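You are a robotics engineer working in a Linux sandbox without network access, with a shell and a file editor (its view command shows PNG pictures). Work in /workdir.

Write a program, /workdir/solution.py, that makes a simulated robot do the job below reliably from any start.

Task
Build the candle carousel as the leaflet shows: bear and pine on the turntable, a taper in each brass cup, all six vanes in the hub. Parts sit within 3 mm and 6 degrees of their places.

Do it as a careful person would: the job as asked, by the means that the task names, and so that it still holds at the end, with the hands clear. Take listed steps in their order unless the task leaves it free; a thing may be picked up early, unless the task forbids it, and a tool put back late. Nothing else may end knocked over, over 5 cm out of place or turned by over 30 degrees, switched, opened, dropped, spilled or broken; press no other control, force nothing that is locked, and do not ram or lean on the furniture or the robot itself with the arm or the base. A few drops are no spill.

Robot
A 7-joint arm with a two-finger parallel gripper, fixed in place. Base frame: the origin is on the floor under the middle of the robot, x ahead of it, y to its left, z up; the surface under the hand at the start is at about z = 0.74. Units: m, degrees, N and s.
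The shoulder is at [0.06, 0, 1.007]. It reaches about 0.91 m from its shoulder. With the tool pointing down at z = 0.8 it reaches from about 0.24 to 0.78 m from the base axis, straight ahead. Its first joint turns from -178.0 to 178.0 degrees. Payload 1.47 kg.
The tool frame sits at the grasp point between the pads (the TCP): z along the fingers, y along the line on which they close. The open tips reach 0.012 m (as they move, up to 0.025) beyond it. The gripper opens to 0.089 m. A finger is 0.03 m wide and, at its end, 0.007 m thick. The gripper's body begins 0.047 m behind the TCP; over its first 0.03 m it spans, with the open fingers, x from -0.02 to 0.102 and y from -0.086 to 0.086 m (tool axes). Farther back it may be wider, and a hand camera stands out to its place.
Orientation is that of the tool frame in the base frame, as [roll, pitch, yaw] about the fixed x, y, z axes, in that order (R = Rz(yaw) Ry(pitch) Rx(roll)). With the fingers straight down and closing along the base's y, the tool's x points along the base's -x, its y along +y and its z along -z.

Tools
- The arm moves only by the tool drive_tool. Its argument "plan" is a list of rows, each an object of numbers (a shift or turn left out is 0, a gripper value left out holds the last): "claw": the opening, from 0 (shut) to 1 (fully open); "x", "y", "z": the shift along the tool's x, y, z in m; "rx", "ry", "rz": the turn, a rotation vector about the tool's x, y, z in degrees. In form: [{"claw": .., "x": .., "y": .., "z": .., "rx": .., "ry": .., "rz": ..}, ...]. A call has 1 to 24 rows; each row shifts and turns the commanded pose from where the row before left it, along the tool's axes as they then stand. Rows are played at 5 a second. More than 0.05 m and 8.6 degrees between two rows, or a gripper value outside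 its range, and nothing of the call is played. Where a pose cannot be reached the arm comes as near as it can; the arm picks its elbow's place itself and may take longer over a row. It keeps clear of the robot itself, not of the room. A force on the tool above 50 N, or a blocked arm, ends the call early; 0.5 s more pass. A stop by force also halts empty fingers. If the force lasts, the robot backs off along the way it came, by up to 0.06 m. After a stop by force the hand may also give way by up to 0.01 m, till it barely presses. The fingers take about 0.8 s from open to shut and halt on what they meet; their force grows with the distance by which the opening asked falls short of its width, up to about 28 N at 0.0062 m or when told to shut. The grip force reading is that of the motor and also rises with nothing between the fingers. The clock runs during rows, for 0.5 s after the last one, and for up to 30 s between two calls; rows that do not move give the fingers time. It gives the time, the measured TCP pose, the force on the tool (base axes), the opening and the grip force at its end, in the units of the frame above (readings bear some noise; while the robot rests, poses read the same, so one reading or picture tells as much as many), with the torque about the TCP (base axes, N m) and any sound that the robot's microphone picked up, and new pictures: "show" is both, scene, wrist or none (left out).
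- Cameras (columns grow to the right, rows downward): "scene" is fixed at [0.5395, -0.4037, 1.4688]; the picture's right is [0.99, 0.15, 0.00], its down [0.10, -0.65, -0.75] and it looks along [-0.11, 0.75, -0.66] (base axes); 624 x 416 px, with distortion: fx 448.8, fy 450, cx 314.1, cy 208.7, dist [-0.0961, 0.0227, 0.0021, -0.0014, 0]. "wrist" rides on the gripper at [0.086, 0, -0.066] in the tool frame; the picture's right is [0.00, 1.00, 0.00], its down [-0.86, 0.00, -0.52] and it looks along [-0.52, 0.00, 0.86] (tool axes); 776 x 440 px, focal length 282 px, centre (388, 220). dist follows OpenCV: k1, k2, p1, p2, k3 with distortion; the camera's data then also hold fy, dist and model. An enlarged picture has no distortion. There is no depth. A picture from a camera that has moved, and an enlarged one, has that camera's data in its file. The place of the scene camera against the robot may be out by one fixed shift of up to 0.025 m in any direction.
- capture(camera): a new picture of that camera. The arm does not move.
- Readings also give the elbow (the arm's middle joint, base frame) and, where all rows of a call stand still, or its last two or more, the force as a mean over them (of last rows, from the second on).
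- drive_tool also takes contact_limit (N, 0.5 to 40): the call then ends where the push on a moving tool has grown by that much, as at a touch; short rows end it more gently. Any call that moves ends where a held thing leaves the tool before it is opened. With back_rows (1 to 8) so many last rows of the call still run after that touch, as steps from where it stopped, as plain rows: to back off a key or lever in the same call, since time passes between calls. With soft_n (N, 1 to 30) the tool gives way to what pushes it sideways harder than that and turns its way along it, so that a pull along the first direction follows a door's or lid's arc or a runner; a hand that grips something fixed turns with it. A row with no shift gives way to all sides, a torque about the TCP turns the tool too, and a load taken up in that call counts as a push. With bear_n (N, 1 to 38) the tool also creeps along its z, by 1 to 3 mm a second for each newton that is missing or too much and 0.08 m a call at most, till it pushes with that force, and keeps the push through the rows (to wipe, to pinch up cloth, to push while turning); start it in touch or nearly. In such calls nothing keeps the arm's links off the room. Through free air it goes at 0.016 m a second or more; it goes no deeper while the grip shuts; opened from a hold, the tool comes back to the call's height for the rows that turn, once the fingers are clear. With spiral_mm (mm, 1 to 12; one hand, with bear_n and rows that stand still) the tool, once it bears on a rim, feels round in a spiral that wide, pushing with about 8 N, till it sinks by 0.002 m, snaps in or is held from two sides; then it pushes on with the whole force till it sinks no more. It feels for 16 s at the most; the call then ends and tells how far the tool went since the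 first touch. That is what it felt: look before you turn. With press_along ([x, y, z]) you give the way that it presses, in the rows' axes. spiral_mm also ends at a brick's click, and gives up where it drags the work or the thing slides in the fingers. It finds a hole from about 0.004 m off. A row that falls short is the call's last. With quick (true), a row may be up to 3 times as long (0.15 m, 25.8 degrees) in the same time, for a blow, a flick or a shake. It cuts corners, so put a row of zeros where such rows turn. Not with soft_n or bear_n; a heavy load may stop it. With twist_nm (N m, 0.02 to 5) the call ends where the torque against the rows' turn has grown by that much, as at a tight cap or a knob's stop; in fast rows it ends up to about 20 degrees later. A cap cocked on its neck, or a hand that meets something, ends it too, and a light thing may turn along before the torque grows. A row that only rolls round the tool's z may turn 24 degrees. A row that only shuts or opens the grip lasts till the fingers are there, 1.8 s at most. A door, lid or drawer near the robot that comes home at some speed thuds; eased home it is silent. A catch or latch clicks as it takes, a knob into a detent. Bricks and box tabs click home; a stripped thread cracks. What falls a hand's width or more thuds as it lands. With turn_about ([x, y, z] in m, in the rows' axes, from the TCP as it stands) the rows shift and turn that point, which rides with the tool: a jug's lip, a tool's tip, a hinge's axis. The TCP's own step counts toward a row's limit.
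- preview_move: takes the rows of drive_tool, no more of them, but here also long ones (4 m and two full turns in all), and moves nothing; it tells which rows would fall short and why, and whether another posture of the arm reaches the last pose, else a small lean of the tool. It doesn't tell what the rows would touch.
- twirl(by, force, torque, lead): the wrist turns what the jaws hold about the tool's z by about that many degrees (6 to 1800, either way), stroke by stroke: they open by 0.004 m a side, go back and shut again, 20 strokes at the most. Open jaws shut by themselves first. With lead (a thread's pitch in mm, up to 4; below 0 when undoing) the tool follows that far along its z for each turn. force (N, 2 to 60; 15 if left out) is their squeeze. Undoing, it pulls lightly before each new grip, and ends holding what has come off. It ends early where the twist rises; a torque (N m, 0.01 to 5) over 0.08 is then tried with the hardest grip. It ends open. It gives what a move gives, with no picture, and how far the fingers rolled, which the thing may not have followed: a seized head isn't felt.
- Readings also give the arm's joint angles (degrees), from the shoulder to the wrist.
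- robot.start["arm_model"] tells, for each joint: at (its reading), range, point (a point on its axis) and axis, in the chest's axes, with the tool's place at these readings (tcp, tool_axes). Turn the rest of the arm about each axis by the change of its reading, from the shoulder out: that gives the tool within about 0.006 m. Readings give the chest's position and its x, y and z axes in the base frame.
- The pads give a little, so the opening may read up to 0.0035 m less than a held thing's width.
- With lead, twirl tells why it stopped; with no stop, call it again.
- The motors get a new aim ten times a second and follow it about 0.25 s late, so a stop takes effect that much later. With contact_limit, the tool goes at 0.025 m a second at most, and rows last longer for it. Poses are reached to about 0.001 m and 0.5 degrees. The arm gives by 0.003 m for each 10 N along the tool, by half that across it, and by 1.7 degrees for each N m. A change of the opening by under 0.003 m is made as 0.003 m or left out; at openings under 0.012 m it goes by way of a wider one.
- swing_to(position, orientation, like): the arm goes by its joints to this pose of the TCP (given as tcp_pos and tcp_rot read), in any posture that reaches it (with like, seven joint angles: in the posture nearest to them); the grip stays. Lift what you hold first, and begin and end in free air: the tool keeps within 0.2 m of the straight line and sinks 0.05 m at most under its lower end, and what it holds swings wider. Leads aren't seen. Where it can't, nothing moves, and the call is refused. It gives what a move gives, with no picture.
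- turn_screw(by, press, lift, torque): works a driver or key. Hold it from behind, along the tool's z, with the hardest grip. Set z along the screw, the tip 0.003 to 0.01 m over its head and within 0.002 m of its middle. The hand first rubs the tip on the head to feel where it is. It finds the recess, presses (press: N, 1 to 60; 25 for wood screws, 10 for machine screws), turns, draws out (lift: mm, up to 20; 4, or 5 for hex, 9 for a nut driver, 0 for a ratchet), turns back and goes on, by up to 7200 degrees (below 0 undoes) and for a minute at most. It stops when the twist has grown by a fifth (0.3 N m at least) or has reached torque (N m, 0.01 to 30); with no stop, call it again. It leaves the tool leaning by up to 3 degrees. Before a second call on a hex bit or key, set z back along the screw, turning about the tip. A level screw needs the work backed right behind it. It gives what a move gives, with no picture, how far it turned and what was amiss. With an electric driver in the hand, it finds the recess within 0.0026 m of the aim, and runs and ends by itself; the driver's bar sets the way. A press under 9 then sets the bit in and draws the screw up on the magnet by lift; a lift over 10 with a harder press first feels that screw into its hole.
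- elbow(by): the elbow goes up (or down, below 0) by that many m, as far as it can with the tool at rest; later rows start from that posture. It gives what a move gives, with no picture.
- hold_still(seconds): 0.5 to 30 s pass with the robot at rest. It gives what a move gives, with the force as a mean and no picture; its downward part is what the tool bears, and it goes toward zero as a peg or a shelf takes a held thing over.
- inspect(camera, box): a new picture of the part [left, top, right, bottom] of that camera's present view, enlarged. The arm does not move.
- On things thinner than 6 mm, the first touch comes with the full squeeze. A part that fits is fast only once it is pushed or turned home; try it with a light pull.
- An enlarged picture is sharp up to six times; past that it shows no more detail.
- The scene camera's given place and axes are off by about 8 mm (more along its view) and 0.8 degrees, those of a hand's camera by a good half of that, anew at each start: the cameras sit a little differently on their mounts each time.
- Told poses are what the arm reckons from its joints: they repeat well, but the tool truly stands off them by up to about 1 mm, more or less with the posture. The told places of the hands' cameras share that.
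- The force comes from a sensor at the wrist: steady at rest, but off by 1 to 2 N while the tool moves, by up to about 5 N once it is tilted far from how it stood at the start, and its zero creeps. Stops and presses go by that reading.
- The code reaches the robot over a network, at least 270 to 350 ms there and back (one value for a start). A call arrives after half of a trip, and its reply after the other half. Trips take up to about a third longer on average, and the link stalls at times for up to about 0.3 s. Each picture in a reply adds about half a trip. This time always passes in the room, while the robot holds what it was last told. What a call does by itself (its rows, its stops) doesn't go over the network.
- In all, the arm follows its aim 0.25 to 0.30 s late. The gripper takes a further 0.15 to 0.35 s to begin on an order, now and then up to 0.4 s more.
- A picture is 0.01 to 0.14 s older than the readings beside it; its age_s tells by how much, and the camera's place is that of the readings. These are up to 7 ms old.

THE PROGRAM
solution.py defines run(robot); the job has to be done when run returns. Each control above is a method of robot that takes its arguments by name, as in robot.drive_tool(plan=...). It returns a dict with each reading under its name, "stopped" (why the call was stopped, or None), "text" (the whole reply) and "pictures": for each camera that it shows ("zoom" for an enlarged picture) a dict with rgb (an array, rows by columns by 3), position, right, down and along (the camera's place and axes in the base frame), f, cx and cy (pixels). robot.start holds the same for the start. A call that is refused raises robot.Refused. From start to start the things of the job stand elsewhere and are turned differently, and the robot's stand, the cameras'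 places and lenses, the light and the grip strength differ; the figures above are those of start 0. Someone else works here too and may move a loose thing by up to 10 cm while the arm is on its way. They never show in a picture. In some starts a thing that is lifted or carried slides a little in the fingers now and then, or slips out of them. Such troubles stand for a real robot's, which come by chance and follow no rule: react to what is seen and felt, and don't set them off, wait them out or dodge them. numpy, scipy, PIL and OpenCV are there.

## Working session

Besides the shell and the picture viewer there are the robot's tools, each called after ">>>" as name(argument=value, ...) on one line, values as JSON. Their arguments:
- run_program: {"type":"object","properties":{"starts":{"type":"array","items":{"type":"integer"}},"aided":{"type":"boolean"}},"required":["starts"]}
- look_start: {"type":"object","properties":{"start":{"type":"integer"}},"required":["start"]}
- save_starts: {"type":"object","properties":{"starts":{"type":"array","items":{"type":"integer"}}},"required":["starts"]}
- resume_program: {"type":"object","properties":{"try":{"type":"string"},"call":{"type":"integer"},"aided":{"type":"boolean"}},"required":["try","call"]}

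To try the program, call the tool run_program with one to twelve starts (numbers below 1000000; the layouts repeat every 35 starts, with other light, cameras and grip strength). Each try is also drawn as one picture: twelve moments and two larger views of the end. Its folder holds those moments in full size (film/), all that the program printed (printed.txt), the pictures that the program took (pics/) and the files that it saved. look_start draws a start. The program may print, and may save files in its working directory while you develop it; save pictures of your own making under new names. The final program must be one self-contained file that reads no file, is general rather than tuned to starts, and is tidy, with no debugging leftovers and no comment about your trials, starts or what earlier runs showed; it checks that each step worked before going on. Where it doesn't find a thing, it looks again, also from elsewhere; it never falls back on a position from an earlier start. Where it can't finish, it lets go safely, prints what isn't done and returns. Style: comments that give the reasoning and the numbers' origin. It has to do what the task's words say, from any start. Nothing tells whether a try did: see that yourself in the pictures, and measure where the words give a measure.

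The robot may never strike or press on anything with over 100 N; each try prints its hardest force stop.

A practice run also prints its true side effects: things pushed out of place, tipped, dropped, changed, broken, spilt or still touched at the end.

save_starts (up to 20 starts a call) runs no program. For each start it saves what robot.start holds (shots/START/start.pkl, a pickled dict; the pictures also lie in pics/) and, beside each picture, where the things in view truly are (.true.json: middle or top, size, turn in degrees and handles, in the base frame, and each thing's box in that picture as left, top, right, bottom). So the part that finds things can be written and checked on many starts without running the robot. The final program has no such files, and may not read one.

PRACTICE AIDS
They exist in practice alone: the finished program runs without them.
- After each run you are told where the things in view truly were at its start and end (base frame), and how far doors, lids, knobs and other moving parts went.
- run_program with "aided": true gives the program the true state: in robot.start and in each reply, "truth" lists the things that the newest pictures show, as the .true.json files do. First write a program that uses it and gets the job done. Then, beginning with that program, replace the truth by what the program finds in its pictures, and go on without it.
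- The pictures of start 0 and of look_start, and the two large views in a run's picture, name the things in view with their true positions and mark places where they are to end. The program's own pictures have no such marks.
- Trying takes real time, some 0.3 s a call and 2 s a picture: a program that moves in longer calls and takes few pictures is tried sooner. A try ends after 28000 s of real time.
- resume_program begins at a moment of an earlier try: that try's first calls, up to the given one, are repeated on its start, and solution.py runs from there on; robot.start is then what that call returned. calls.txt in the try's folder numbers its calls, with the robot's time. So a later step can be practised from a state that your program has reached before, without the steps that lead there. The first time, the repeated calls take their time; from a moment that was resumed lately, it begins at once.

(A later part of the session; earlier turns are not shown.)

```bash
cd /workdir && cat src/50_vision.py
```

```text
# ---------------------------------------------------------------------------
# Pictures, and fitting a shape's edges to them
# ---------------------------------------------------------------------------

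# Each colour's range in log(red / green), log(blue / green) and log(green), counted from the
# table's own green: that takes out the camera's colour cast and most of its exposure.
HUES = {"table": ((-0.13, 0.16), (-0.15, 0.10), (-1.6, 0.8)),
        "wood": ((0.22, 0.75), (-0.52, 0.00), (-1.6, 9)),
        "red": ((0.50, 9), (-0.05, 9), (-9, 9)),
        "amber": ((0.10, 1.10), (-9, -0.45), (-9, 9)),
        "green": ((-9, -0.13), (-9, 0.2), (-9, 0.2)),
        "black": ((0.08, 0.44), (0.00, 0.60), (-9, -0.05)),
        "white": ((0.10, 0.33), (0.07, 0.32), (0.0, 9)),
        "steel": ((-9, 9), (-9, 9), (-9, 9))}
HUE_RANGES = np.array([HUES[name] for name in COLOURS], np.float32)


def hues(rgb):
    logs = np.log(np.maximum(rgb, 0) + np.float32(6))
    return np.stack([logs[..., 0] - logs[..., 1], logs[..., 2] - logs[..., 1], logs[..., 1]], -1)


class Lens:
    """What is learnt about the hand camera: its true seat, and how it shows the table."""

    def __init__(self):
        self.correction, self.table_hue = np.eye(4), np.zeros(3, np.float32)

    def learn_hue(self, views):
        samples = np.vstack([hues(view.blurred(1.0)[::4, ::4]).reshape(-1, 3) for view in views])
        self.table_hue = np.median(samples[(samples[:, :2] < -0.05).all(1)], axis=0)

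    def likeness(self, rgb, colour):
        """From 0 to 1: how well the pixels match the colour (an index, or one for each row)."""
        hue, ranges = hues(rgb) - self.table_hue, HUE_RANGES[colour]
        inside = np.minimum(hue - ranges[..., 0], ranges[..., 1] - hue) / (0.08, 0.08, 0.3)
        return np.clip(inside.min(-1) + 0.5, 0, 1).astype(np.float32)


@functools.lru_cache(64)
def hand_shape(opening_mm):
    """The part of the hand that its camera can see, a little enlarged away from the grip."""
    boxes = hand_boxes(opening_mm * MM)[:6] + MM * np.array([(-0.7, 0, 0), (0.7, 0.7, 0.7)])
    boxes[:, 0, 2] = np.maximum(boxes[:, 0, 2], -70 * MM)
    shape = Shape("black")
    for corners in box_corners(boxes):
        shape.add_solid(corners / MM)
    return shape.done(0)


def hidden(points, eye, bodies):
    behind = np.zeros(len(points), bool)
    for shape, T in bodies:
        behind |= shape.hides(apply(inv(T), points), apply(inv(T), eye))
    return behind


class View:
    """One picture of the hand camera. own holds the (shape, pose) of the hand and its load."""

    def __init__(self, picture, tool, opening, lens):
        self.rgb, self.f, self.lens, self.tool = picture["rgb"], picture["f"], lens, tool
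        self.centre = np.array([picture["cx"], picture["cy"]]) - 0.5
        self.size = np.array(self.rgb.shape[1::-1])
        axes = np.transpose([picture["right"], picture["down"], picture["along"]])
        self.told = pose(Rotation.from_matrix(axes).as_matrix(), picture["position"])
        self.own = [(hand_shape(round(opening / MM * 2) / 2), tool)]
        self.cache = {}

    @property
    def camera(self):
        return self.told @ self.lens.correction

    def project(self, points):
        """Pixels and depths of points in the base frame."""
        X = apply(inv(self.camera), points)
        return X[..., :2] / np.maximum(X[..., 2:], 1e-3) * self.f + self.centre, X[..., 2]

    def shows(self, points, border=3):
        pixels, depth = self.project(points)
        return (depth > 0.02) & ((pixels > border) & (pixels < self.size - 1 - border)).all(-1)

    def blurred(self, sigma):
        """Blurred by the nearest power of two; kept as bytes to spare memory."""
        sigma = 2.0 ** round(np.log2(sigma))
        if sigma not in self.cache:
            self.cache[sigma] = cv2.GaussianBlur(self.rgb, (0, 0), 0.8 * sigma)
        return self.cache[sigma].astype(np.float32)

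    def colour_map(self, colour):
        if colour not in self.cache:
            likeness = self.lens.likeness(self.blurred(1.0), COLOURS.index(colour))
            self.cache[colour] = (255 * likeness).astype(np.uint8)
        return self.cache[colour]

    def cover(self, bodies):
        """A mask of the pixels that these (shape, pose) pairs take up."""
        mask = np.zeros(self.size[::-1], np.uint8)
        for shape, T in bodies:
            for hull in shape.hulls:
                pixels, depth = self.project(apply(T, hull))
                if depth.min() > 0.005:
                    cv2.fillConvexPoly(mask, cv2.convexHull(pixels.round().astype(np.int32)), 1)
        return cv2.dilate(mask, np.ones((3, 3), np.uint8))

    def lines(self, bodies):
        """Sharp edges other than those of the hand and of these (shape, pose) pairs: for each
        of their pixels, that pixel and one a step along the edge (homogeneous)."""
        logs = np.log(self.blurred(1.0) + 20)
        dx, dy = (cv2.Sobel(logs, -1, *order) for order in ((1, 0), (0, 1)))
        # An edge starts at a step of a fifth in brightness, and goes on down to a tenth.
        marks = cv2.Canny((1000 * dx).astype(np.int16), (1000 * dy).astype(np.int16), 300, 600,
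                          L2gradient=True)
        marks[cv2.dilate(self.cover(self.own), np.ones((5, 5))) > 0] = 0
        for shape, T in bodies:
            pixels, depth = self.project(apply(T, shape.edges[:, :6].reshape(-1, 2, 3)))
            cv2.polylines(marks, pixels[depth.min(1) > 0.02].round().astype(np.int32), False, 0, 3)
        rows, columns = np.nonzero(marks)
        normal = np.angle(((dx + 1j * dy)[rows, columns] ** 2).sum(1)) / 2
        pixels = np.c_[columns, rows, np.ones(len(rows))]
        return np.stack([pixels, pixels + np.c_[-np.sin(normal), np.cos(normal), 0 * rows]], 1)

    def hidden(self, points, bodies):
        """Which points lie behind the hand or behind these (shape, pose) pairs."""
        return hidden(points, self.camera[:3, 3], [*self.own, *bodies])


class Edges:
    """Points along a shape's visible edges in one view, each matched to an edge in the picture.

    offset is how far (m, at the point's depth) the picture's edge lies along the normal.
    """

    def __init__(self, shape, T, view, reach, others=(), most=260):
        self.view = view
        self.sample(shape, T, others, most)
        self.count = len(self.points)
        if self.count:
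            self.match(reach)

    def sample(self, shape, T, others, most):
        view, E = self.view, shape.edges
        eye = apply(inv(T), view.camera[:3, 3])
        sight = unit(eye - E[:, :3])
        facing = np.c_[(sight * E[:, 6:9]).sum(1), (sight * E[:, 9:12]).sum(1)]
        (a, depth), (b, far_depth) = (view.project(apply(T, E[:, k:k + 3])) for k in (0, 3))
        outline = (facing[:, 0] > 0) != (facing[:, 1] > 0)
        # A crease counts only where both its faces are some pixels wide.
        crease = (E[:, 14] == 0) & ((facing * E[:, 12:14]).min(1) * view.f > 3.5 * depth)
        framed = ((np.maximum(a, b) > 0) & (np.minimum(a, b) < view.size)).all(1)
        length = np.linalg.norm(b - a, axis=1) * ((outline | crease) & framed)
        ends = np.cumsum(length * (np.minimum(depth, far_depth) > 0.02))
        spacing = max(3.0, ends[-1] / most)
        along = np.arange(spacing / 2, ends[-1], spacing)
        e = np.searchsorted(ends, along)
        own = E[e, 3:6] + (E[e, :3] - E[e, 3:6]) * ((ends[e] - along) / length[e])[:, None]
        points = apply(T, own)
        keep = view.shows(points) & ~shape.hides(own, eye)
        keep[keep] = ~view.hidden(points[keep], others)
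        e, self.points = e[keep], points[keep]
        self.pixels, self.depth = view.project(self.points)
        self.outline, self.colour = outline[e], E[e, 15].astype(int)
        normal = unit(b - a)[e][:, ::-1] * (1, -1)
        outward = view.project(apply(T, own[keep] + MM * (E[e, 6:9] + E[e, 9:12])))[0] - self.pixels
        self.normal = np.where((normal * outward).sum(1, keepdims=True) < 0, -normal, normal)
        self.share = keep.sum() / max(len(keep), 1)

    def match(self, reach):
        view, rows = self.view, np.arange(self.count)
        scale = self.depth / view.f
        reach = max(reach / np.median(scale), 2.0)
        step = max(0.5, reach / 10)
        ruler, image = np.arange(-16, 17) * step, view.blurred(max(step, 1.0))
        profile = 0
        for aside in (-1.5, 0, 1.5):
            start = self.pixels + self.normal[:, ::-1] * (1, -1) * aside * max(step, 1.0)
            grid = (start[:, None] + self.normal[:, None] * ruler[:, None]).astype(np.float32)
            profile = profile + cv2.remap(image, grid[..., 0], grid[..., 1], cv2.INTER_CUBIC,
                                          borderMode=cv2.BORDER_REPLICATE) / 3
        slope = np.linalg.norm(profile[:, 4:-2] - profile[:, 2:-4], axis=2)
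        before, middle, after = slope[:, :-2], slope[:, 1:-1], slope[:, 2:]
        contrast = middle / min(step, 1.0) / (profile[:, 4:-4].mean(2) + 30)
        strength = contrast ** 2 / (contrast ** 2 + 0.07 ** 2)
        # An outline is best where the part's colour ends; a crease has that colour on both sides.
        own = view.lens.likeness(profile, self.colour[:, None])
        inner, outer = (own[:, :-8] + own[:, 1:-7]) / 2, (own[:, 8:] + own[:, 7:-1]) / 2
        fitting = inner * np.where(self.outline[:, None], 1 - 0.6 * outer, 0.4 + 0.6 * outer)
        merit = ((middle > before) & (middle >= after)) * strength * (0.15 + fitting)
        merit *= np.exp(-0.5 * (ruler[4:-4] / (0.7 * reach)) ** 2)
        best = merit.argmax(1)
        a, b, c = before[rows, best], middle[rows, best], after[rows, best]
        peak = np.clip(0.5 * (a - c) / np.minimum(a - 2 * b + c, -1e-6), -0.5, 0.5)
        self.offset = (ruler[4:-4][best] + peak * step) * scale
        self.quality = (merit.max(1) > 0) * strength[rows, best] * (0.3 + 0.7 * inner[rows, best])
        self.importance = np.where(self.outline, 1.0, 0.4)
        # What a view can be off by: the model's sizes, the camera's seat, a part of a pixel.
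        self.noise = 0.1 * MM + 0.0015 * np.median(self.depth) + 0.3 * np.median(scale)

    def gradient(self):
        """How the offset's aim changes as a point moves (base frame)."""
        slant = (self.normal * (self.pixels - self.view.centre)).sum(1) / self.view.f
        return np.c_[self.normal, -slant] @ self.view.camera[:3, :3].T

    def weight(self):
        """The errors within a view go together, so it counts as a dozen measurements at most."""
        return self.quality * self.importance * 12 / max(self.count, 40) / self.noise ** 2

    def support(self):
        """How much of the edges is borne out by the picture, and how much there is in all."""
        close = np.exp(-0.5 * (self.offset / (0.7 * self.noise)) ** 2)
        part = self.importance * self.share / self.count
        return np.array([(part * close * self.quality).sum(), part.sum()])


def robust_step(J, offset, weight, noise, reach, stiffness, pull):
    """Least squares with a prior; offsets far from the bulk count less in each round."""
    step = np.zeros(J.shape[1])
    for width in (1.0, 0.7, 0.5, 0.35, 0.25):
        misfit = (offset - J @ step) / np.maximum(width * reach, 0.6 * noise)
        w = weight / (1 + misfit ** 2) ** 2
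        step = np.linalg.solve(J.T @ (J * w[:, None]) + stiffness,
                               J.T @ (w * offset) + stiffness @ pull)
    return step


def stiffness_of(sigma, pivot=np.eye(4)):
    """The prior's weights from its spreads, three in mm and three in degrees. These hold at
    and along the pivot, a frame that is given from the thing's origin."""
    spread = np.r_[np.array(sigma[:3]) * MM, np.radians(sigma[3:])]
    carry = np.eye(6)
    carry[:3, 3:] = np.cross(np.eye(3), pivot[:3, 3]).T
    carry = np.kron(np.eye(2), pivot[:3, :3].T) @ carry
    return carry.T @ np.diag(spread ** -2.0) @ carry


def offset_to(T, goal):
    return np.r_[goal[:3, 3] - T[:3, 3], turn_vector(goal[:3, :3] @ T[:3, :3].T)]


# Spreads of a pose's prior: shifts in mm, turns in degrees.
STANDING = (15, 15, 0.6, 0.15, 0.15, 25)
ON_END = (15, 15, 5, 3, 3, 25)
FREE = (15, 15, 12, 30, 30, 30)
IN_SEAT = (2, 2, 2, 3, 3, 4)
# How far (mm) edges are looked for in each round of a fit.
FROM_AFAR, NEARBY = (9, 6, 4, 2.5, 1.5, 1), (3, 2, 1.2, 0.8)

Fit = collections.namedtuple("Fit", "pose support seen")


def fit(shape, prior, views, sigma=STANDING, reaches=FROM_AFAR, others=(), pivot=None):
    """Move the shape till its edges lie on those in the pictures.

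    support is the share of its edges that the pictures bear out; seen counts the views,
    each by the share of the edges that it shows.
    """
    T = prior
    stiffness = stiffness_of(sigma, np.eye(4) if pivot is None else shift(*-T[:3, 3]) @ pivot)
    for reach in (*reaches, None):
        found = [Edges(shape, T, view, (reach or 1) * MM, others) for view in views]
        found = [edges for edges in found if edges.count >= 6]
        if not found:
            return Fit(T, 0.0, 0.0)
        if reach is None:
            borne_out, total = sum(edges.support() for edges in found)
            return Fit(T, borne_out / total, sum(edges.share for edges in found))
        G = np.vstack([edges.gradient() for edges in found])
        arm = np.vstack([edges.points for edges in found]) - T[:3, 3]
        T = nudge(T, robust_step(
            np.c_[G, np.cross(arm, G)], np.concatenate([edges.offset for edges in found]),
            np.concatenate([edges.weight() for edges in found]),
            np.concatenate([np.full(edges.count, edges.noise) for edges in found]),
            reach * MM, stiffness, offset_to(T, prior)))


def calibrate(lens, shape, T, views, others=()):
    """Fit the camera's seat together with a standing thing of known size; gives its pose.

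    The seat is given as off by about 5 mm and half a degree. Views with the hand turned
    differently tell it from the thing's place.
    """
    stiffness = stiffness_of(STANDING)
    stiffness = np.block([[stiffness, 0 * stiffness],
                          [0 * stiffness, stiffness_of((6, 6, 6, 0.8, 0.8, 0.8))]])
    prior = T
    for reach in (12, 12, *FROM_AFAR, 1):
        found = [Edges(shape, T, view, reach * MM, others, 500) for view in views]
        found = [edges for edges in found if edges.count >= 6]
        if not found:
            break
        rows = []
        for edges in found:
            G, camera = edges.gradient(), edges.view.camera
            seen = G @ camera[:3, :3]
            rows.append(np.c_[G, np.cross(edges.points - T[:3, 3], G), -seen,
                              -np.cross(apply(inv(camera), edges.points), seen)])
        step = robust_step(
            np.vstack(rows), np.concatenate([edges.offset for edges in found]),
            np.concatenate([4 * edges.weight() for edges in found]),
            np.concatenate([np.full(edges.count, edges.noise) for edges in found]), reach * MM,
            stiffness, np.r_[offset_to(T, prior), -offset_to(np.eye(4), lens.correction)])
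        T, lens.correction = nudge(T, step[:6]), lens.correction @ nudge(np.eye(4), step[6:])
    return T


# ---------------------------------------------------------------------------
# Searching the table for a kind of thing
# ---------------------------------------------------------------------------

CELL, STOREY = 3 * MM, 6 * MM


def beyond(outline, points):
    """How far points lie outside the table's edges; below 0 within."""
    return (points[..., :2] @ outline[:, :2].T + outline[:, 2]).max(-1)


def some(rows, count):
    return rows[np.linspace(0, len(rows) - 1, min(len(rows), count)).astype(int)]


Template = collections.namedtuple("Template", "within colours outside rim normals")


@functools.lru_cache(None)
def template(kind, rest):
    """Points on and in the thing with their colours, points just outside its outline from
    above, and points of that outline with the doubled angles of their normals."""
    shape, T = kind.shape, kind.rests[rest]
    cloud = apply(T, shape.cloud)
    cell = max(CELL, shape.radius / 28)
    index = np.round(cloud[:, :2] / cell).astype(int)
    low = index.min(0) - 4
    top = np.full(index.max(0) - low + 5, -1)
    order = np.argsort(cloud[:, 2])
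    top[tuple((index[order] - low).T)] = order
    filled = top >= 0
    inner = ndimage.binary_erosion(ndimage.binary_closing(filled))
    on, deep = some(top[inner & filled], 50), some(np.arange(len(cloud)), 30)
    away, nearest = ndimage.distance_transform_edt(~filled, return_indices=True)
    ring = (away > 1) & (away <= 2)
    outside = np.c_[(np.argwhere(ring) + low) * cell, cloud[top[tuple(nearest[:, ring])], 2]]
    dx, dy = np.gradient(ndimage.gaussian_filter(filled * 1.0, 1.2))
    return Template(np.r_[cloud[on], apply(T, shape.core[deep])], shape.cloud_colours[np.r_[on, deep]],
                    some(outside, 45), some(cloud[top[filled & ~inner]], 70),
                    some(2 * np.arctan2(dy, dx)[filled & ~inner], 70))


class TopView:
    """Several pictures laid onto level planes (storeys) over a square of the table.

    A point of a thing has that thing's colour in every picture, and a point of its outline
    lies on an edge, so a pose is scored by looking its template up at the points' own heights.
    """

    def __init__(self, views, centre, half):
        self.views, self.low = views, np.array(centre[:2]) - half
        self.count = int(2 * half / CELL)
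        self.clear = [1 - view.cover(view.own) for view in views]
        self.lasting = {}
        self.explain([])

    def explain(self, bodies):
        """Name the (shape, pose) pairs that are known, so that they are not found again."""
        self.bodies, self.passing = bodies, {}
        self.covered = [view.cover(bodies) for view in self.views]

    def to_pixels(self, view, storey):
        """The homography from (column, row) of a storey's cells to the view's pixels."""
        M = inv(view.camera) @ shift(*self.low, TABLE + storey * STOREY)
        H = np.array([[view.f, 0, view.centre[0]], [0, view.f, view.centre[1]], [0, 0, 1]])
        return H @ np.c_[M[:3, 1] * CELL, M[:3, 0] * CELL, M[:3, 3]]

    def layer(self, name, storey):
        """The number of pictures that show a cell ("clear"), or the share of them in which it has
        a colour, is "known", or has a colour and is not known ("new" and the colour)."""
        store = self.passing if name == "known" or name.startswith("new ") else self.lasting
        if (name, storey) not in store:
            total, steps = 0, np.arange(self.count, dtype=np.float32)
            for view, clear, covered in zip(self.views, self.clear, self.covered):
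                image = (1 if name == "clear" else covered if name == "known"
                         else view.colour_map(name.split()[-1]) / np.float32(255))
                image = (image * clear * (1 - covered * ("new" in name))).astype(np.float32)
                H = self.to_pixels(view, storey)
                ahead = H[2, 0] * steps + H[2, 1] * steps[:, None] + H[2, 2] > 0.02
                total += ahead * cv2.warpPerspective(image, H, ahead.shape,
                                                     flags=cv2.INTER_LINEAR | cv2.WARP_INVERSE_MAP)
            store[name, storey] = total if name == "clear" else total / self.witnesses(storey)
        return store[name, storey]

    def witnesses(self, storey):
        return np.maximum(self.layer("clear", storey), 1)

    def new_share(self, colour, storey):
        """Like the colour's layer, but pictures with a known thing in the way have no say."""
        return self.layer("new " + colour, storey) / np.maximum(1 - self.layer("known", storey), 0.3)

    def edge_layer(self, storey):
        """Edges that no known thing explains: complex numbers with their normals' doubled angles."""
        if "lines" not in self.passing:
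            self.passing["lines"] = [view.lines(self.bodies) for view in self.views]
        if ("edges", storey) not in self.passing:
            total = 0
            for view, lines in zip(self.views, self.passing["lines"]):
                flat = lines @ np.linalg.inv(self.to_pixels(view, storey)).T
                flat = flat[..., 1::-1] / flat[..., 2:]
                flat = flat[((flat > 0) & (flat < self.count - 1)).all((1, 2))]
                along = (flat[:, 1] - flat[:, 0]) @ (1, 1j)
                grid = np.zeros((self.count, self.count), np.complex64)
                np.add.at(grid, tuple(flat[:, 0].round().astype(int).T), -along ** 2 / np.abs(along))
                # Spread over a cell to each side, a lone line comes to a strength of about 1.
                grid = 2.5 * ndimage.gaussian_filter(grid, 0.9, truncate=2)
                total += grid / np.maximum(np.abs(grid), 1)
            self.passing["edges", storey] = total / self.witnesses(storey)
        return self.passing["edges", storey]

    def table_outline(self):
        """The four edges of the largest green patch's rectangle, as outward line equations."""
        green = ndimage.binary_opening(self.layer("table", 0) > 0.5, np.ones((3, 3)))
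        labels, _ = ndimage.label(ndimage.binary_closing(green, np.ones((5, 5))))
        largest = np.argmax(np.bincount(labels.ravel())[1:]) + 1
        places = np.argwhere(labels == largest) * CELL + self.low
        return ConvexHull(cv2.boxPoints(cv2.minAreaRect(places.astype(np.float32)))).equations

    def strangers(self, outline):
        """Columns of points, 90 mm high, where something unknown stands on the table."""
        odd = np.ones((self.count, self.count), bool)
        for storey in (0, 2):
            odd &= self.layer("table", storey) + self.layer("known", storey) < 0.25
            odd &= self.layer("clear", storey) > 2
        places = np.argwhere(ndimage.binary_opening(odd, np.ones((6, 6)))[::2, ::2])
        places = places * 2 * CELL + self.low
        places = places[beyond(outline, places) < -0.015]
        return np.vstack([level(places, TABLE + z * MM) for z in range(0, 91, 10)])

    def search(self, kind, outline, rests=(0,), heights=(0,), most=6, by_edges=False):
        """The likeliest poses, best first, with their scores (1 at the most)."""
        finds = []
        for rest, height in itertools.product(rests, heights):
            finds += self.scan(kind, rest, height, outline, most, by_edges)
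        kept = []
        for score, T in sorted(finds, key=lambda find: -find[0]):
            if len(kept) < most and not any(alike(kind, T, other, 0.3 * kind.shape.radius, 25)
                                            for _, other in kept):
                kept.append((score, T))
        return kept

    def probes(self, form, height, by_edges):
        """(point, layer, weight) for a template; a complex weight turns with the thing."""
        def storey(point):
            index = round((point[2] + height) / STOREY)
            return index if index <= 8 else index // 3 * 3 + 1

        # One picture that shows another colour clears a cell, hence the powers.
        @functools.lru_cache(None)
        def body(colour, index):
            if by_edges:
                return 0.4 * self.layer(colour, index) ** 2
            return self.new_share(colour, index) ** 2 + 0.3 * self.layer("known", index) ** 4

        main = COLOURS[np.bincount(form.colours).argmax()]
        beside = functools.lru_cache(None)(lambda index: self.new_share(main, index) ** 4)
        probes = [(point, body(COLOURS[colour], storey(point)), 1 / len(form.within))
                  for point, colour in zip(form.within, form.colours)]
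        if by_edges:
            return probes + [(point, self.edge_layer(storey(point)), np.exp(-1j * normal) / len(form.rim))
                             for point, normal in zip(form.rim, form.normals)]
        return probes + [(point, beside(storey(point)), -0.8 / len(form.outside))
                         for point in form.outside]

    def scan(self, kind, rest, height, outline, most, by_edges):
        form = template(kind, rest)
        points, layers, weights = zip(*self.probes(form, height, by_edges))
        points = np.array(points)
        # The thing's middle can only be near cells that suit some of the points around it.
        middle = np.median(form.within, axis=0)
        central = np.argsort(np.linalg.norm(form.within - middle, axis=1))[:8]
        suits = np.mean([layers[k] for k in central], axis=0)
        # The base's middle may be hidden by the turntable.
        suits = ndimage.maximum_filter(suits, 65 if kind is BASE else 7)
        cells = np.argwhere(suits > (0.2 if by_edges else 0.35))
        stride = 1 + int(kind.shape.radius / 0.11)
        cells = cells[(beyond(outline, cells * CELL + self.low) < 0.02) & (cells % stride == 0).all(1)]
        if not len(cells):
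            return []
        flat, finds = cells @ (self.count, 1), []
        for yaw in np.arange(0, 360 if rest else kind.period or 1, 6 if kind.shape.radius > 0.05 else 12):
            hops = np.round(apply(rot("z", yaw), points - middle)[:, :2] / CELL).astype(int)
            spin = np.exp(-2j * np.radians(yaw))
            score = sum((layer.take(flat + hop, mode="clip")
                         * (weight * spin if isinstance(weight, complex) else weight)).real
                        for layer, weight, hop in zip(layers, weights, hops @ (self.count, 1)))
            for _ in range(min(most, 8)):
                cell = cells[score.argmax()]
                finds.append((float(score.max()), shift(*(cell * CELL + self.low), TABLE + height)
                              @ rot("z", yaw) @ shift(*-middle[:2]) @ kind.rests[rest]))
                score[np.abs(cells - cell).max(1) * CELL < 0.4 * kind.shape.radius] = -9
        return [find for find in finds if find[0] > (0.1 if kind is BASE else 0.25)]


def alike(kind, A, B, distance, angle):
    """Whether two poses agree that closely, allowing for the kind's symmetry."""
    if np.linalg.norm(apply(A, kind.shape.centre) - apply(B, kind.shape.centre)) > distance:
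        return False
    change = inv(A) @ B
    spin = wrap(heading(change), kind.period) if kind.period else 0
    return lean(change) < angle and abs(spin) < angle
```

```bash
cd /workdir && cat src/70_planning.py
```

```text
# ---------------------------------------------------------------------------
# Grasps, and room for the hand
# ---------------------------------------------------------------------------

GAP = 4 * MM        # between an open pad and the part: the looks are good to about 1 mm
STANDOFF = 45 * MM  # how far the hand stands back from a grasp, along its fingers
# Added to the hand's boxes when planning; the fingers are measured closely, the body roughly.
PADDING = MM * np.array([0, 0.5, 1.5, 2, 2, 2, 5, 6, 6, 6, 10])[:, None, None] * [[-1], [1]]

# tool is the tool's pose in the part's frame; a grasp that is not firm only serves to move a
# part to where it can be taken better.
Grasp = collections.namedtuple("Grasp", "tool width cost firm")
DOWNWARD = rot("x", 180)


def padded_boxes(opening):
    boxes = hand_boxes(opening)
    return np.where(boxes == 0, 0, boxes + PADDING)


def pinches(centre, frames, width, pitches, depths, sides=(0,), cost=0.0, firm=True):
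    """Grasps that close along each frame's y on a point of the part (mm).

    The fingers come along the frame's z, pitched about y. depths tell how far their tips go
    past the point, the best first, and sides how far it lies off the middle of the pads.
    """
    for frame, pitch, depth, side in itertools.product(frames, pitches, depths, sides):
        tool = (shift(*np.array(centre) * MM) @ frame @ rot("y", pitch)
                @ shift(side * MM, 0, depth * MM - fingertip(width * MM)))
        yield Grasp(tool, width * MM, cost + 0.08 * (depths[0] - depth) + 0.04 * abs(side), firm)


def both_ways(frame=DOWNWARD):
    return [frame, frame @ rot("z", 180)]


def fan(*angles):
    return sorted({sign * angle for angle in angles for sign in (1, -1)}, key=abs)


def vane_grasps():
    # With the peg towards the camera, it and its socket are seen as it goes in.
    for frame, cost in zip(both_ways(), (1.5, 0.0)):
        for roll in fan(0, 8, 16, 24, 32):
            # The pads turn the shank flat from 10 degrees off; beyond, it jams on its corners.
            width = 7.8 * np.cos(np.radians(roll)) + 12 * abs(np.sin(np.radians(roll)))
            for x in (19, 24, 14):
                yield from pinches((x, 0, 6), [rot("x", roll) @ frame], width, fan(0, 8, 16, 28, 42),
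                                   (3.5, 2, 0.5), cost=cost + abs(roll) / 12 + abs(19 - x) / 30,
                                   firm=abs(roll) < 10)
    for roll in fan(90, 100):
        yield from pinches((21, 0, 6), both_ways(rot("x", roll)), 12 + (abs(roll) > 90), fan(0, 20),
                           (3, 1.5), cost=2, firm=False)
    yield from pinches((0, 0, -7.5), both_ways(rot("z", 90)), 8, fan(0, 20, 40, 60), (5, 2),
                       (0, 7, -7), cost=3, firm=False)


def squared(tool):
    """The same hold on a vane once the pads have turned its shank flat."""
    roll = wrap(np.degrees(np.arctan2(tool[2, 1], tool[1, 1])), 180)
    return shift(z=6 * MM) @ rot("x", -roll) @ shift(z=-6 * MM) @ tool


def all_grasps(kind):
    around = [spin @ DOWNWARD for spin in spins(20, 360)]
    edgewise, sides = both_ways(rot("z", 90) @ DOWNWARD), (0, 7, -7)
    if kind is TURNTABLE:
        yield from pinches((0, 0, 143), around, 10, fan(0, 15, 30, 45), (6.5, 3), sides)
        yield from pinches((0, 0, 95), around, 18, fan(50, 65, 80), (10,), cost=1)
    elif kind in (BEAR, PINE):
        # By the faces; one that has fallen on a face is taken by its widest points.
        middle, ends, width = {BEAR: ((-2, 0, 33), (3.7, 0, 29), 45.6),
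                               PINE: ((0, 0, 34), (0, 0, 18.5), 38)}[kind]
        yield from pinches(middle, both_ways(), 8, fan(0, 15, 30, 40, 50, 60), (10, 5), sides)
        yield from pinches(ends, edgewise, width, fan(20, 35, 50, 65), (6, 3), sides, cost=12)
    elif kind is TAPER:
        yield from pinches((0, 0, 60), around, 18, fan(0, 15, 30, 45, 60), (10, 5), sides[:1])
    elif kind is HUB:
        yield from pinches((0, 0, 10), around, 56.4, fan(0, 15, 30, 45, 55, 65), (7, 3), sides)
        yield from pinches((0, 0, 9), around, 56.4, fan(115, 135, 160), (4,), sides, 4, False)
    else:
        yield from vane_grasps()


def opened(grasp):
    return grasp.width + 2 * GAP


def hover_over(tool):
    """Where the hand waits for a last look: back along its fingers, and above the part."""
    return shift(z=0.02) @ tool @ shift(z=-STANDOFF)


def raised(rise, outward):
    """A shift up a part's way: straight for the 30 mm near its seat, and from there 25 mm outward,
    which keeps the hand off the turntable's shaft and collar."""
    return shift(*(rise * UP + outward * np.clip((rise - 0.03) / 2, 0, 0.025)))


@functools.lru_cache(None)
def grasps_of(kind):
    """The grasps in which the hand meets the part with its pads alone."""
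    def fits(grasp):
        points = apply(inv(grasp.tool), kind.shape.cloud)
        points = points[points[:, 2] < 0.03]
        return (box_clearance(hand_boxes(grasp.width + 2.4 * MM), points).min() > 0.6 * MM
                and box_clearance(padded_boxes(opened(grasp))[2:], points).min() > 2 * MM)
    return [grasp for grasp in all_grasps(kind) if fits(grasp)]


class Space:
    """The room that the table and the things on it leave; never told as more than 40 mm."""

    def __init__(self, scene, *but):
        clouds = [thing.cloud for thing in scene.things if thing not in but]
        self.cloud = np.vstack([*clouds, scene.strangers, [(0, 0, 0)]])
        self.tree = cKDTree(self.cloud)

    def for_hand(self, tool, opening):
        boxes, room = padded_boxes(opening), 0.04
        points = (self.cloud - tool[:3, 3]) @ tool[:3, :3]
        points = points[(points[:, 2] < 0.07) & (np.abs(points[:, 1]) < 0.13)
                        & (np.abs(points[:, 0] - 0.03) < 0.13)]
        # A thinned cloud narrows the search down to the points that can be the nearest.
        for stride, slack in ((16, 0.012), (1, 0)):
            if len(points):
                distance = box_clearance(boxes, points[::stride])
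                room = min(room, distance.min())
                points = points[np.repeat(distance < room + slack + 0.02, stride)[:len(points)]]
        return min(room, apply(tool, box_corners(boxes))[..., 2].min() - TABLE)

    def for_points(self, points, radius=0.0):
        distance = self.tree.query(points, distance_upper_bound=radius + 0.04)[0].min()
        return min(distance - radius, points[:, 2].min() - radius - TABLE, 0.04)

    def for_grasp(self, tool, grasp, rise, outward):
        """The least room as the open hand comes or goes along its fingers, and as the shut one
        comes from above or goes up."""
        moves = [(tool @ shift(z=-back), opened(grasp)) for back in (0, 0.012, 0.027, STANDOFF)]
        moves += [(raised(up, outward) @ tool, grasp.width) for up in np.arange(0, rise + 0.01, 0.018)]
        room = 1.0
        for T, opening in moves:
            room = min(room, self.for_hand(T, opening))
            if room < MM:
                break
        return room


# ---------------------------------------------------------------------------
# Choosing grasps, view points and ways
# ---------------------------------------------------------------------------

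def posture_cost(joints, room):
    """Low for postures well within the joints' ranges, with elbow and forearm upright."""
    cost = 3 * np.clip(1 - room / 20, 0, 1) ** 2 + 0.3 * (joints[:, 2] ** 2 + joints[:, 4] ** 2)
    return np.where(room < 3, np.inf, cost)


def cheapest(costs, extra, patience):
    """The index for which costs + extra(index) is least, or None, and that sum. extra is never
    below 0 and takes long to work out, so the search ends once little is left to gain."""
    choice, least = None, np.inf
    for count, index in enumerate(np.argsort(costs)[:patience]):
        if costs[index] + count / 200 >= least:
            break
        total = costs[index] + extra(index)
        if total < least:
            choice, least = index, total
    return choice, least


def lift_height(part):
    """Enough to draw a part out of whatever holds it, and to clear the low things around."""
    return 0.04 + part.kind.entry * (not part.standing)


# Where a part is to go: its pose, how far above that the way down has to be free, what the
# choice costs and, unless it is the bare table: the (parent, seat), the part's spin in the seat,
# and the direction away from the shaft.
Goal = collections.namedtuple("Goal", "pose rise cost home spin outward", defaults=(None, None, 0))
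Plan = collections.namedtuple("Plan", "cost grasp goal")
NO_PLAN = Plan(np.inf, None, None)
# The cost of putting a part down and taking it anew; a plain, roomy plan costs 1 or 2.
DETOUR = 8
# How far (m) the farthest point of hand or load moves for a radian of each joint.
SWEEP = np.array([0.75, 0.75, 0.5, 0.55, 0.3, 0.35, 0.15])


class Planner:
    def __init__(self, arm, scene):
        self.arm, self.chain, self.scene = arm, arm.chain, scene
        self.shunned = []  # tool poses at which something went wrong

    def bearing(self, point):
        """Azimuth and distance of a point from the shoulder."""
        x, y = point[:2] - self.chain.shoulder[:2]
        return np.degrees(np.arctan2(y, x)), np.hypot(x, y)

    def postures(self, tools):
        """Joints and costs for tool poses; fingers that point up or into the table are out."""
        joints, costs = np.zeros((len(tools), 7)), np.full(len(tools), np.inf)
        worth = (tools[:, 2, 2] < -0.25) & (tools[:, 2, 3] > TABLE)
        if worth.any():
            joints[worth], room = self.chain.inverse(tools[worth])
            costs[worth] = posture_cost(joints[worth], room) + 0.5 * (1 + tools[worth, 2, 2])
        for T in self.shunned:
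            # Within 30 mm and 25 degrees; a turn's matrix has the trace 1 + 2 cos(angle).
            costs += 3 * ((np.linalg.norm(tools[:, :3, 3] - T[:3, 3], axis=1) < 0.03)
                          & ((tools[:, :3, :3] * T[:3, :3]).sum((1, 2)) > 2.81))
        return joints, costs

    def station_cost(self, space, tool, joints, grasp, rise, outward=0):
        """The cost of tight room around a grasp, and of the reach to the ends of its ways."""
        room = space.for_grasp(tool, grasp, rise, outward)
        if room < MM or space.for_points(self.chain.link_spheres(joints[None])[0], 0.06) < 0.01:
            return np.inf
        ends = self.chain.inverse([hover_over(tool), raised(min(rise, 0.07), outward) @ tool], joints)
        return 6 * max(0, 1 - room / (6 * MM)) ** 2 + 0.3 * posture_cost(*ends).max()

    def transfer(self, part, grasps, goals):
        """The best grasp to take the part with, and the best goal to bring it to."""
        space, tools = Space(self.scene, part), np.array([grasp.tool for grasp in grasps])
        costs, held = np.array([grasp.cost for grasp in grasps]), part is self.arm.load
        if not held:
            taking, cost = self.postures(part.pose @ tools)
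            costs = costs + cost
        pairs = list(itertools.product(np.flatnonzero(costs < np.inf), range(len(goals))))
        if not pairs:
            return NO_PLAN
        puts = np.array([goals[g].pose @ tools[k] for k, g in pairs])
        putting, cost = self.postures(puts)

        @functools.lru_cache(None)
        def take_cost(k):
            return 0 if held else self.station_cost(space, part.pose @ tools[k], taking[k], grasps[k],
                                                    lift_height(part))

        def extra(index):
            k, g = pairs[index]
            if take_cost(k) == np.inf:
                return np.inf
            return take_cost(k) + self.station_cost(space, puts[index], putting[index], grasps[k],
                                                    goals[g].rise, goals[g].outward)

        index, cost = cheapest(cost + [costs[k] + goals[g].cost for k, g in pairs], extra, 6000)
        return NO_PLAN if index is None else Plan(cost, grasps[pairs[index][0]], goals[pairs[index][1]])

    def plan(self, part, to_seat=True):
        """Straight to a seat if that goes well, else to a place where the part is easier to take."""
        grasps = grasps_of(part.kind)
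        if part is self.arm.load:
            # Only flat on its shank does a vane stay put in the fingers.
            firm = part.kind is not VANE or abs(part.local[1, 1]) > 0.99
            grasps = [Grasp(inv(part.local), self.arm.opening, 0.0, firm)]
        firm = [grasp for grasp in grasps if grasp.firm and to_seat]
        direct = self.transfer(part, firm, self.seat_goals(part.kind)) if firm else NO_PLAN
        if direct.cost < DETOUR:
            return direct
        relay = self.transfer(part, grasps, self.table_goals(part))
        return direct if direct.cost < relay.cost + DETOUR else relay._replace(cost=relay.cost + DETOUR)

    def seat_goals(self, kind):
        """The places that the next part of this kind may take, in each turn that it may have."""
        homes, base = self.scene.open_seats(kind), self.scene.one(BASE)
        if kind is VANE:
            # As in the leaflet: every other socket first, so that the hub stays in balance.
            threes = [[home for home in homes if any(home[1] is seat for seat in SOCKETS[k::2])]
                      for k in (0, 1)]
            homes = next((three for three in threes if 0 < len(three) < 3), homes)
        top = max(thing.corners[:, 2].max() for thing in self.scene.family(base))
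        step, goals = 30 if kind in (TURNTABLE, TAPER) else kind.period, []
        for (parent, seat), spin in itertools.product(homes, spins(step, 360)):
            T = parent.pose @ seat @ spin
            # With its rings to the arm's left and right, the turntable offers both alike.
            askew = wrap(heading(T) - self.bearing(T[:3, 3])[0] - 90, 180) * (kind is TURNTABLE)
            rise = max(top - apply(T, kind.nose)[2], kind.entry) + 0.025
            outward = unit((T - parent.pose)[:3, 3] * (1, 1, 0)) * (kind in (BEAR, PINE, TAPER))
            goals.append(Goal(T, rise, (askew / 40) ** 2, (parent, seat), spin, outward))
        return goals

    def free_spots(self, part, count=3):
        """Places well within the table, at an easy reach and far from other things."""
        cloud = Space(self.scene, part).cloud
        x, y = np.meshgrid(*2 * [np.arange(-0.7, 0.7, 0.02)])
        reach, places = np.hypot(x, y).ravel(), np.c_[x.ravel(), y.ravel()] + self.chain.shoulder[:2]
        free = np.minimum(cKDTree(cloud[:, :2]).query(places)[0], -beyond(self.scene.outline, places))
        worth = np.minimum(free - part.kind.shape.radius, 0.06) - 2 * (reach - 0.45) ** 2
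        worth[(free < part.kind.shape.radius + 0.01) | (reach < 0.3) | (reach > 0.68)] = -np.inf
        spots = []
        while len(spots) < count and worth.max() > -np.inf:
            spots.append((places[worth.argmax()], 20 * (0.06 - worth.max())))
            worth[np.linalg.norm(places - spots[-1][0], axis=1) < 0.08] = -np.inf
        return spots

    def table_goals(self, part):
        """Places on the bare table. Best are those that leave the part on its usual side, and
        turned so that its usual grasp suits the arm."""
        kind, goals = part.kind, []
        landings = [(rest, 0 if index == 0 else 8) for index, rest in enumerate(kind.rests)]
        if kind is VANE:
            # Let go up to 26 degrees off its usual side, a vane falls onto that side.
            landings = [(kind.rests[0] @ rot("x", roll), abs(roll) / 20) for roll in fan(0, 13, 26)]
        lowest = [apply(landing, kind.shape.corners)[:, 2].min() for landing, _ in landings]
        if part is self.arm.load:
            # As a last resort it is put down as it hangs, with the fingers just clear of the table.
            hand = apply(self.arm.pose, box_corners(padded_boxes(self.arm.opening + 2 * GAP)))
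            landings.append((pose(part.pose[:3, :3]), 16))
            lowest.append(min(hand[..., 2].min() - 3 * MM, part.corners[:, 2].min()) - part.pose[2, 3])
        usual = min(grasps_of(kind), key=lambda grasp: grasp.cost).tool
        for (place, spot_cost), spin in itertools.product(self.free_spots(part), spins(30, 360)):
            frame = shift(*place, TABLE) @ spin
            next_cost = min(self.postures((frame @ kind.rests[0] @ usual)[None])[1][0], 4)
            for (landing, cost), z in zip(landings, lowest):
                T = frame @ shift(*-apply(landing, kind.shape.centre)[:2], -z) @ landing
                goals.append(Goal(T, 0.05, cost + spot_cost + 2 * next_cost))
        return goals

    def view_point(self, points, things, distance, earlier, turned=False):
        """A tool pose and its joints from which the camera sees the points (of these things) from
        a new side or, with turned, with the hand turned anew."""
        centre, tools, sights = (points.min(0) + points.max(0)) / 2, [], []
        rays = unit(np.array([(0, 0, 1), (0, -0.4, 1), (0.45, -0.2, 1), (-0.45, -0.2, 1)]))
        for yaw, tilt, ray, back in itertools.product(range(-150, 151, 30), (-10, 10, 30, 50), rays,
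                                                      (distance, distance + 0.08)):
            T = pointing_down(self.bearing(centre)[0] + yaw, tilt)
            sights.append((T @ MOUNT)[:3, :3] @ ray)
            tools.append(shift(*(centre - back * sights[-1] - (T @ MOUNT)[:3, 3])) @ T)
        tools, sights = np.array(tools), np.array(sights)
        joints, costs = self.postures(tools)
        costs += 0.3 * np.abs(joints - self.arm.joints).max(1) + 2.5 * (1 + sights[:, 2])
        costs[1::2] += 1
        for view in earlier:
            apart = np.arccos(np.clip(sights @ unit(centre - view.camera[:3, 3]), -1, 1))
            costs += 3 * np.clip(1 - apart / np.radians(40), 0, 1)
            costs += 4 * turned * np.clip(tools[:, :3, 0] @ view.tool[:3, 0], 0, 1)
        space, bodies, load = Space(self.scene), self.scene.bodies(*things), self.arm.load
        probes, hand = some(points, 30), hand_shape(round(self.arm.opening / MM))

        def extra(index):
            tool = tools[index]
            if self.room_at(space, joints[index:index + 1])[0] < 0.035:
                return np.inf
            own = [(hand, tool)] + ([(load.kind.shape, tool @ load.local)] if load else [])
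            return 4 * hidden(probes, (tool @ MOUNT)[:3, 3], bodies + own).mean()

        index, _ = cheapest(costs, extra, 300)
        if index is None:
            raise Setback("there is no place to look from")
        return tools[index], joints[index]

    def room_at(self, space, joints):
        """The room for hand, forearm and load in each posture."""
        rooms, load = [], self.arm.load
        for tool, links in zip(self.chain.forward(joints)[0], self.chain.link_spheres(joints)):
            rooms.append(min(space.for_hand(tool, self.arm.opening), space.for_points(links, 0.06)))
            if load:
                points = apply(tool @ load.local, some(load.kind.shape.cloud, 300))
                rooms[-1] = min(rooms[-1], space.for_points(points))
        return np.array(rooms)

    def above(self, joints, height):
        """A posture with the tool raised to that height, if it is lower: straight up or nearly
        where the reach allows that, else by leaning the whole arm back at the shoulder."""
        tool = self.chain.forward(joints[None])[0][0]
        if height < tool[2, 3] + 0.01:
            return []
        outward = unit((tool[:3, 3] - self.chain.shoulder) * (1, 1, 0))
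        found, room = self.chain.inverse([shift(*(out * outward + (height - tool[2, 3]) * UP)) @ tool
                                          for out in (0, -0.03, 0.03, -0.06, 0.06)], joints)
        leaning = np.tile(joints, (60, 1))
        leaning[:, 1] = np.linspace(joints[1], self.chain.limits[1, 0], 60)
        leaning = leaning[self.chain.forward(leaning)[0][:, 2, 3] > height]
        return [*found[room > 1], *leaning][:1]

    def safe_height(self, start, end):
        """The tool's height for passing over all that someone might have pushed into its way."""
        track, load = self.chain.forward(np.linspace(start, end, 12))[0], self.arm.load
        own = box_corners(hand_boxes(self.arm.opening)).reshape(-1, 3)
        own = np.r_[own, apply(load.local, load.kind.shape.corners)] if load else own
        # Within 0.2 m of the track: 0.1 for the push and 0.1 for the hand.
        near = cKDTree(track[:, :2, 3])
        tops = [thing.corners[:, 2].max() for thing in self.scene.things
                if thing.kind is not LEAFLET and near.query(thing.corners[:, :2])[0].min() < 0.2]
        return max(tops, default=TABLE) - (track[:, 2, :3] @ own.T).min() + 0.025

    def route(self, joints):
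        """Postures to swing through: the lowest way up, over and down that is safe and keeps
        30 mm from everything, except near its ends. Low, since a part that slips falls least."""
        space, start = Space(self.scene), self.arm.joints
        ends = self.chain.forward(np.array([start, joints]))[0][:, :3, 3]
        end_rooms = self.room_at(space, np.array([start, joints]))
        best, most = None, -np.inf
        for height in self.safe_height(start, joints) + np.array([0, 0.05, 0.1, 0.16, 0.24, -0.06, -0.12]):
            way = [start, *self.above(start, height), *self.above(joints, height), joints]
            steps = np.vstack([np.linspace(a, b, 2 + int((np.abs(b - a) * SWEEP).max() / 0.02))
                               for a, b in zip(way, way[1:])])
            away = np.linalg.norm(self.chain.forward(steps)[0][:, None, :3, 3] - ends, axis=2)
            wanted = np.minimum((0.7 * end_rooms + 0.1 * away).min(1), 0.03)
            spare = (self.room_at(space, steps) - wanted).min()
            if spare > most:
                best, most = way, spare
            if spare > -MM:
                break
        if most < -0.012:
            raise Setback("there is no free way for the arm")
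        # swing_to keeps near the straight line, so a wide arc goes in pieces of 45 degrees.
        return [q for a, b in zip(best, best[1:])
                for q in np.linspace(a, b, 2 + int(abs(b[0] - a[0]) / np.radians(45)))[1:]]

    def travel(self, goal, joints=None):
        """Swing to a tool pose; without joints, in the posture that the plans count on."""
        if joints is None:
            (joints,), (room,) = self.chain.inverse(goal)
            if room < 0:
                raise Setback("the place is out of reach")
        way = self.route(joints)
        for q in way[:-1]:
            self.arm.swing(self.chain.forward(q[None])[0][0], q)
        self.arm.swing(goal, joints)
```

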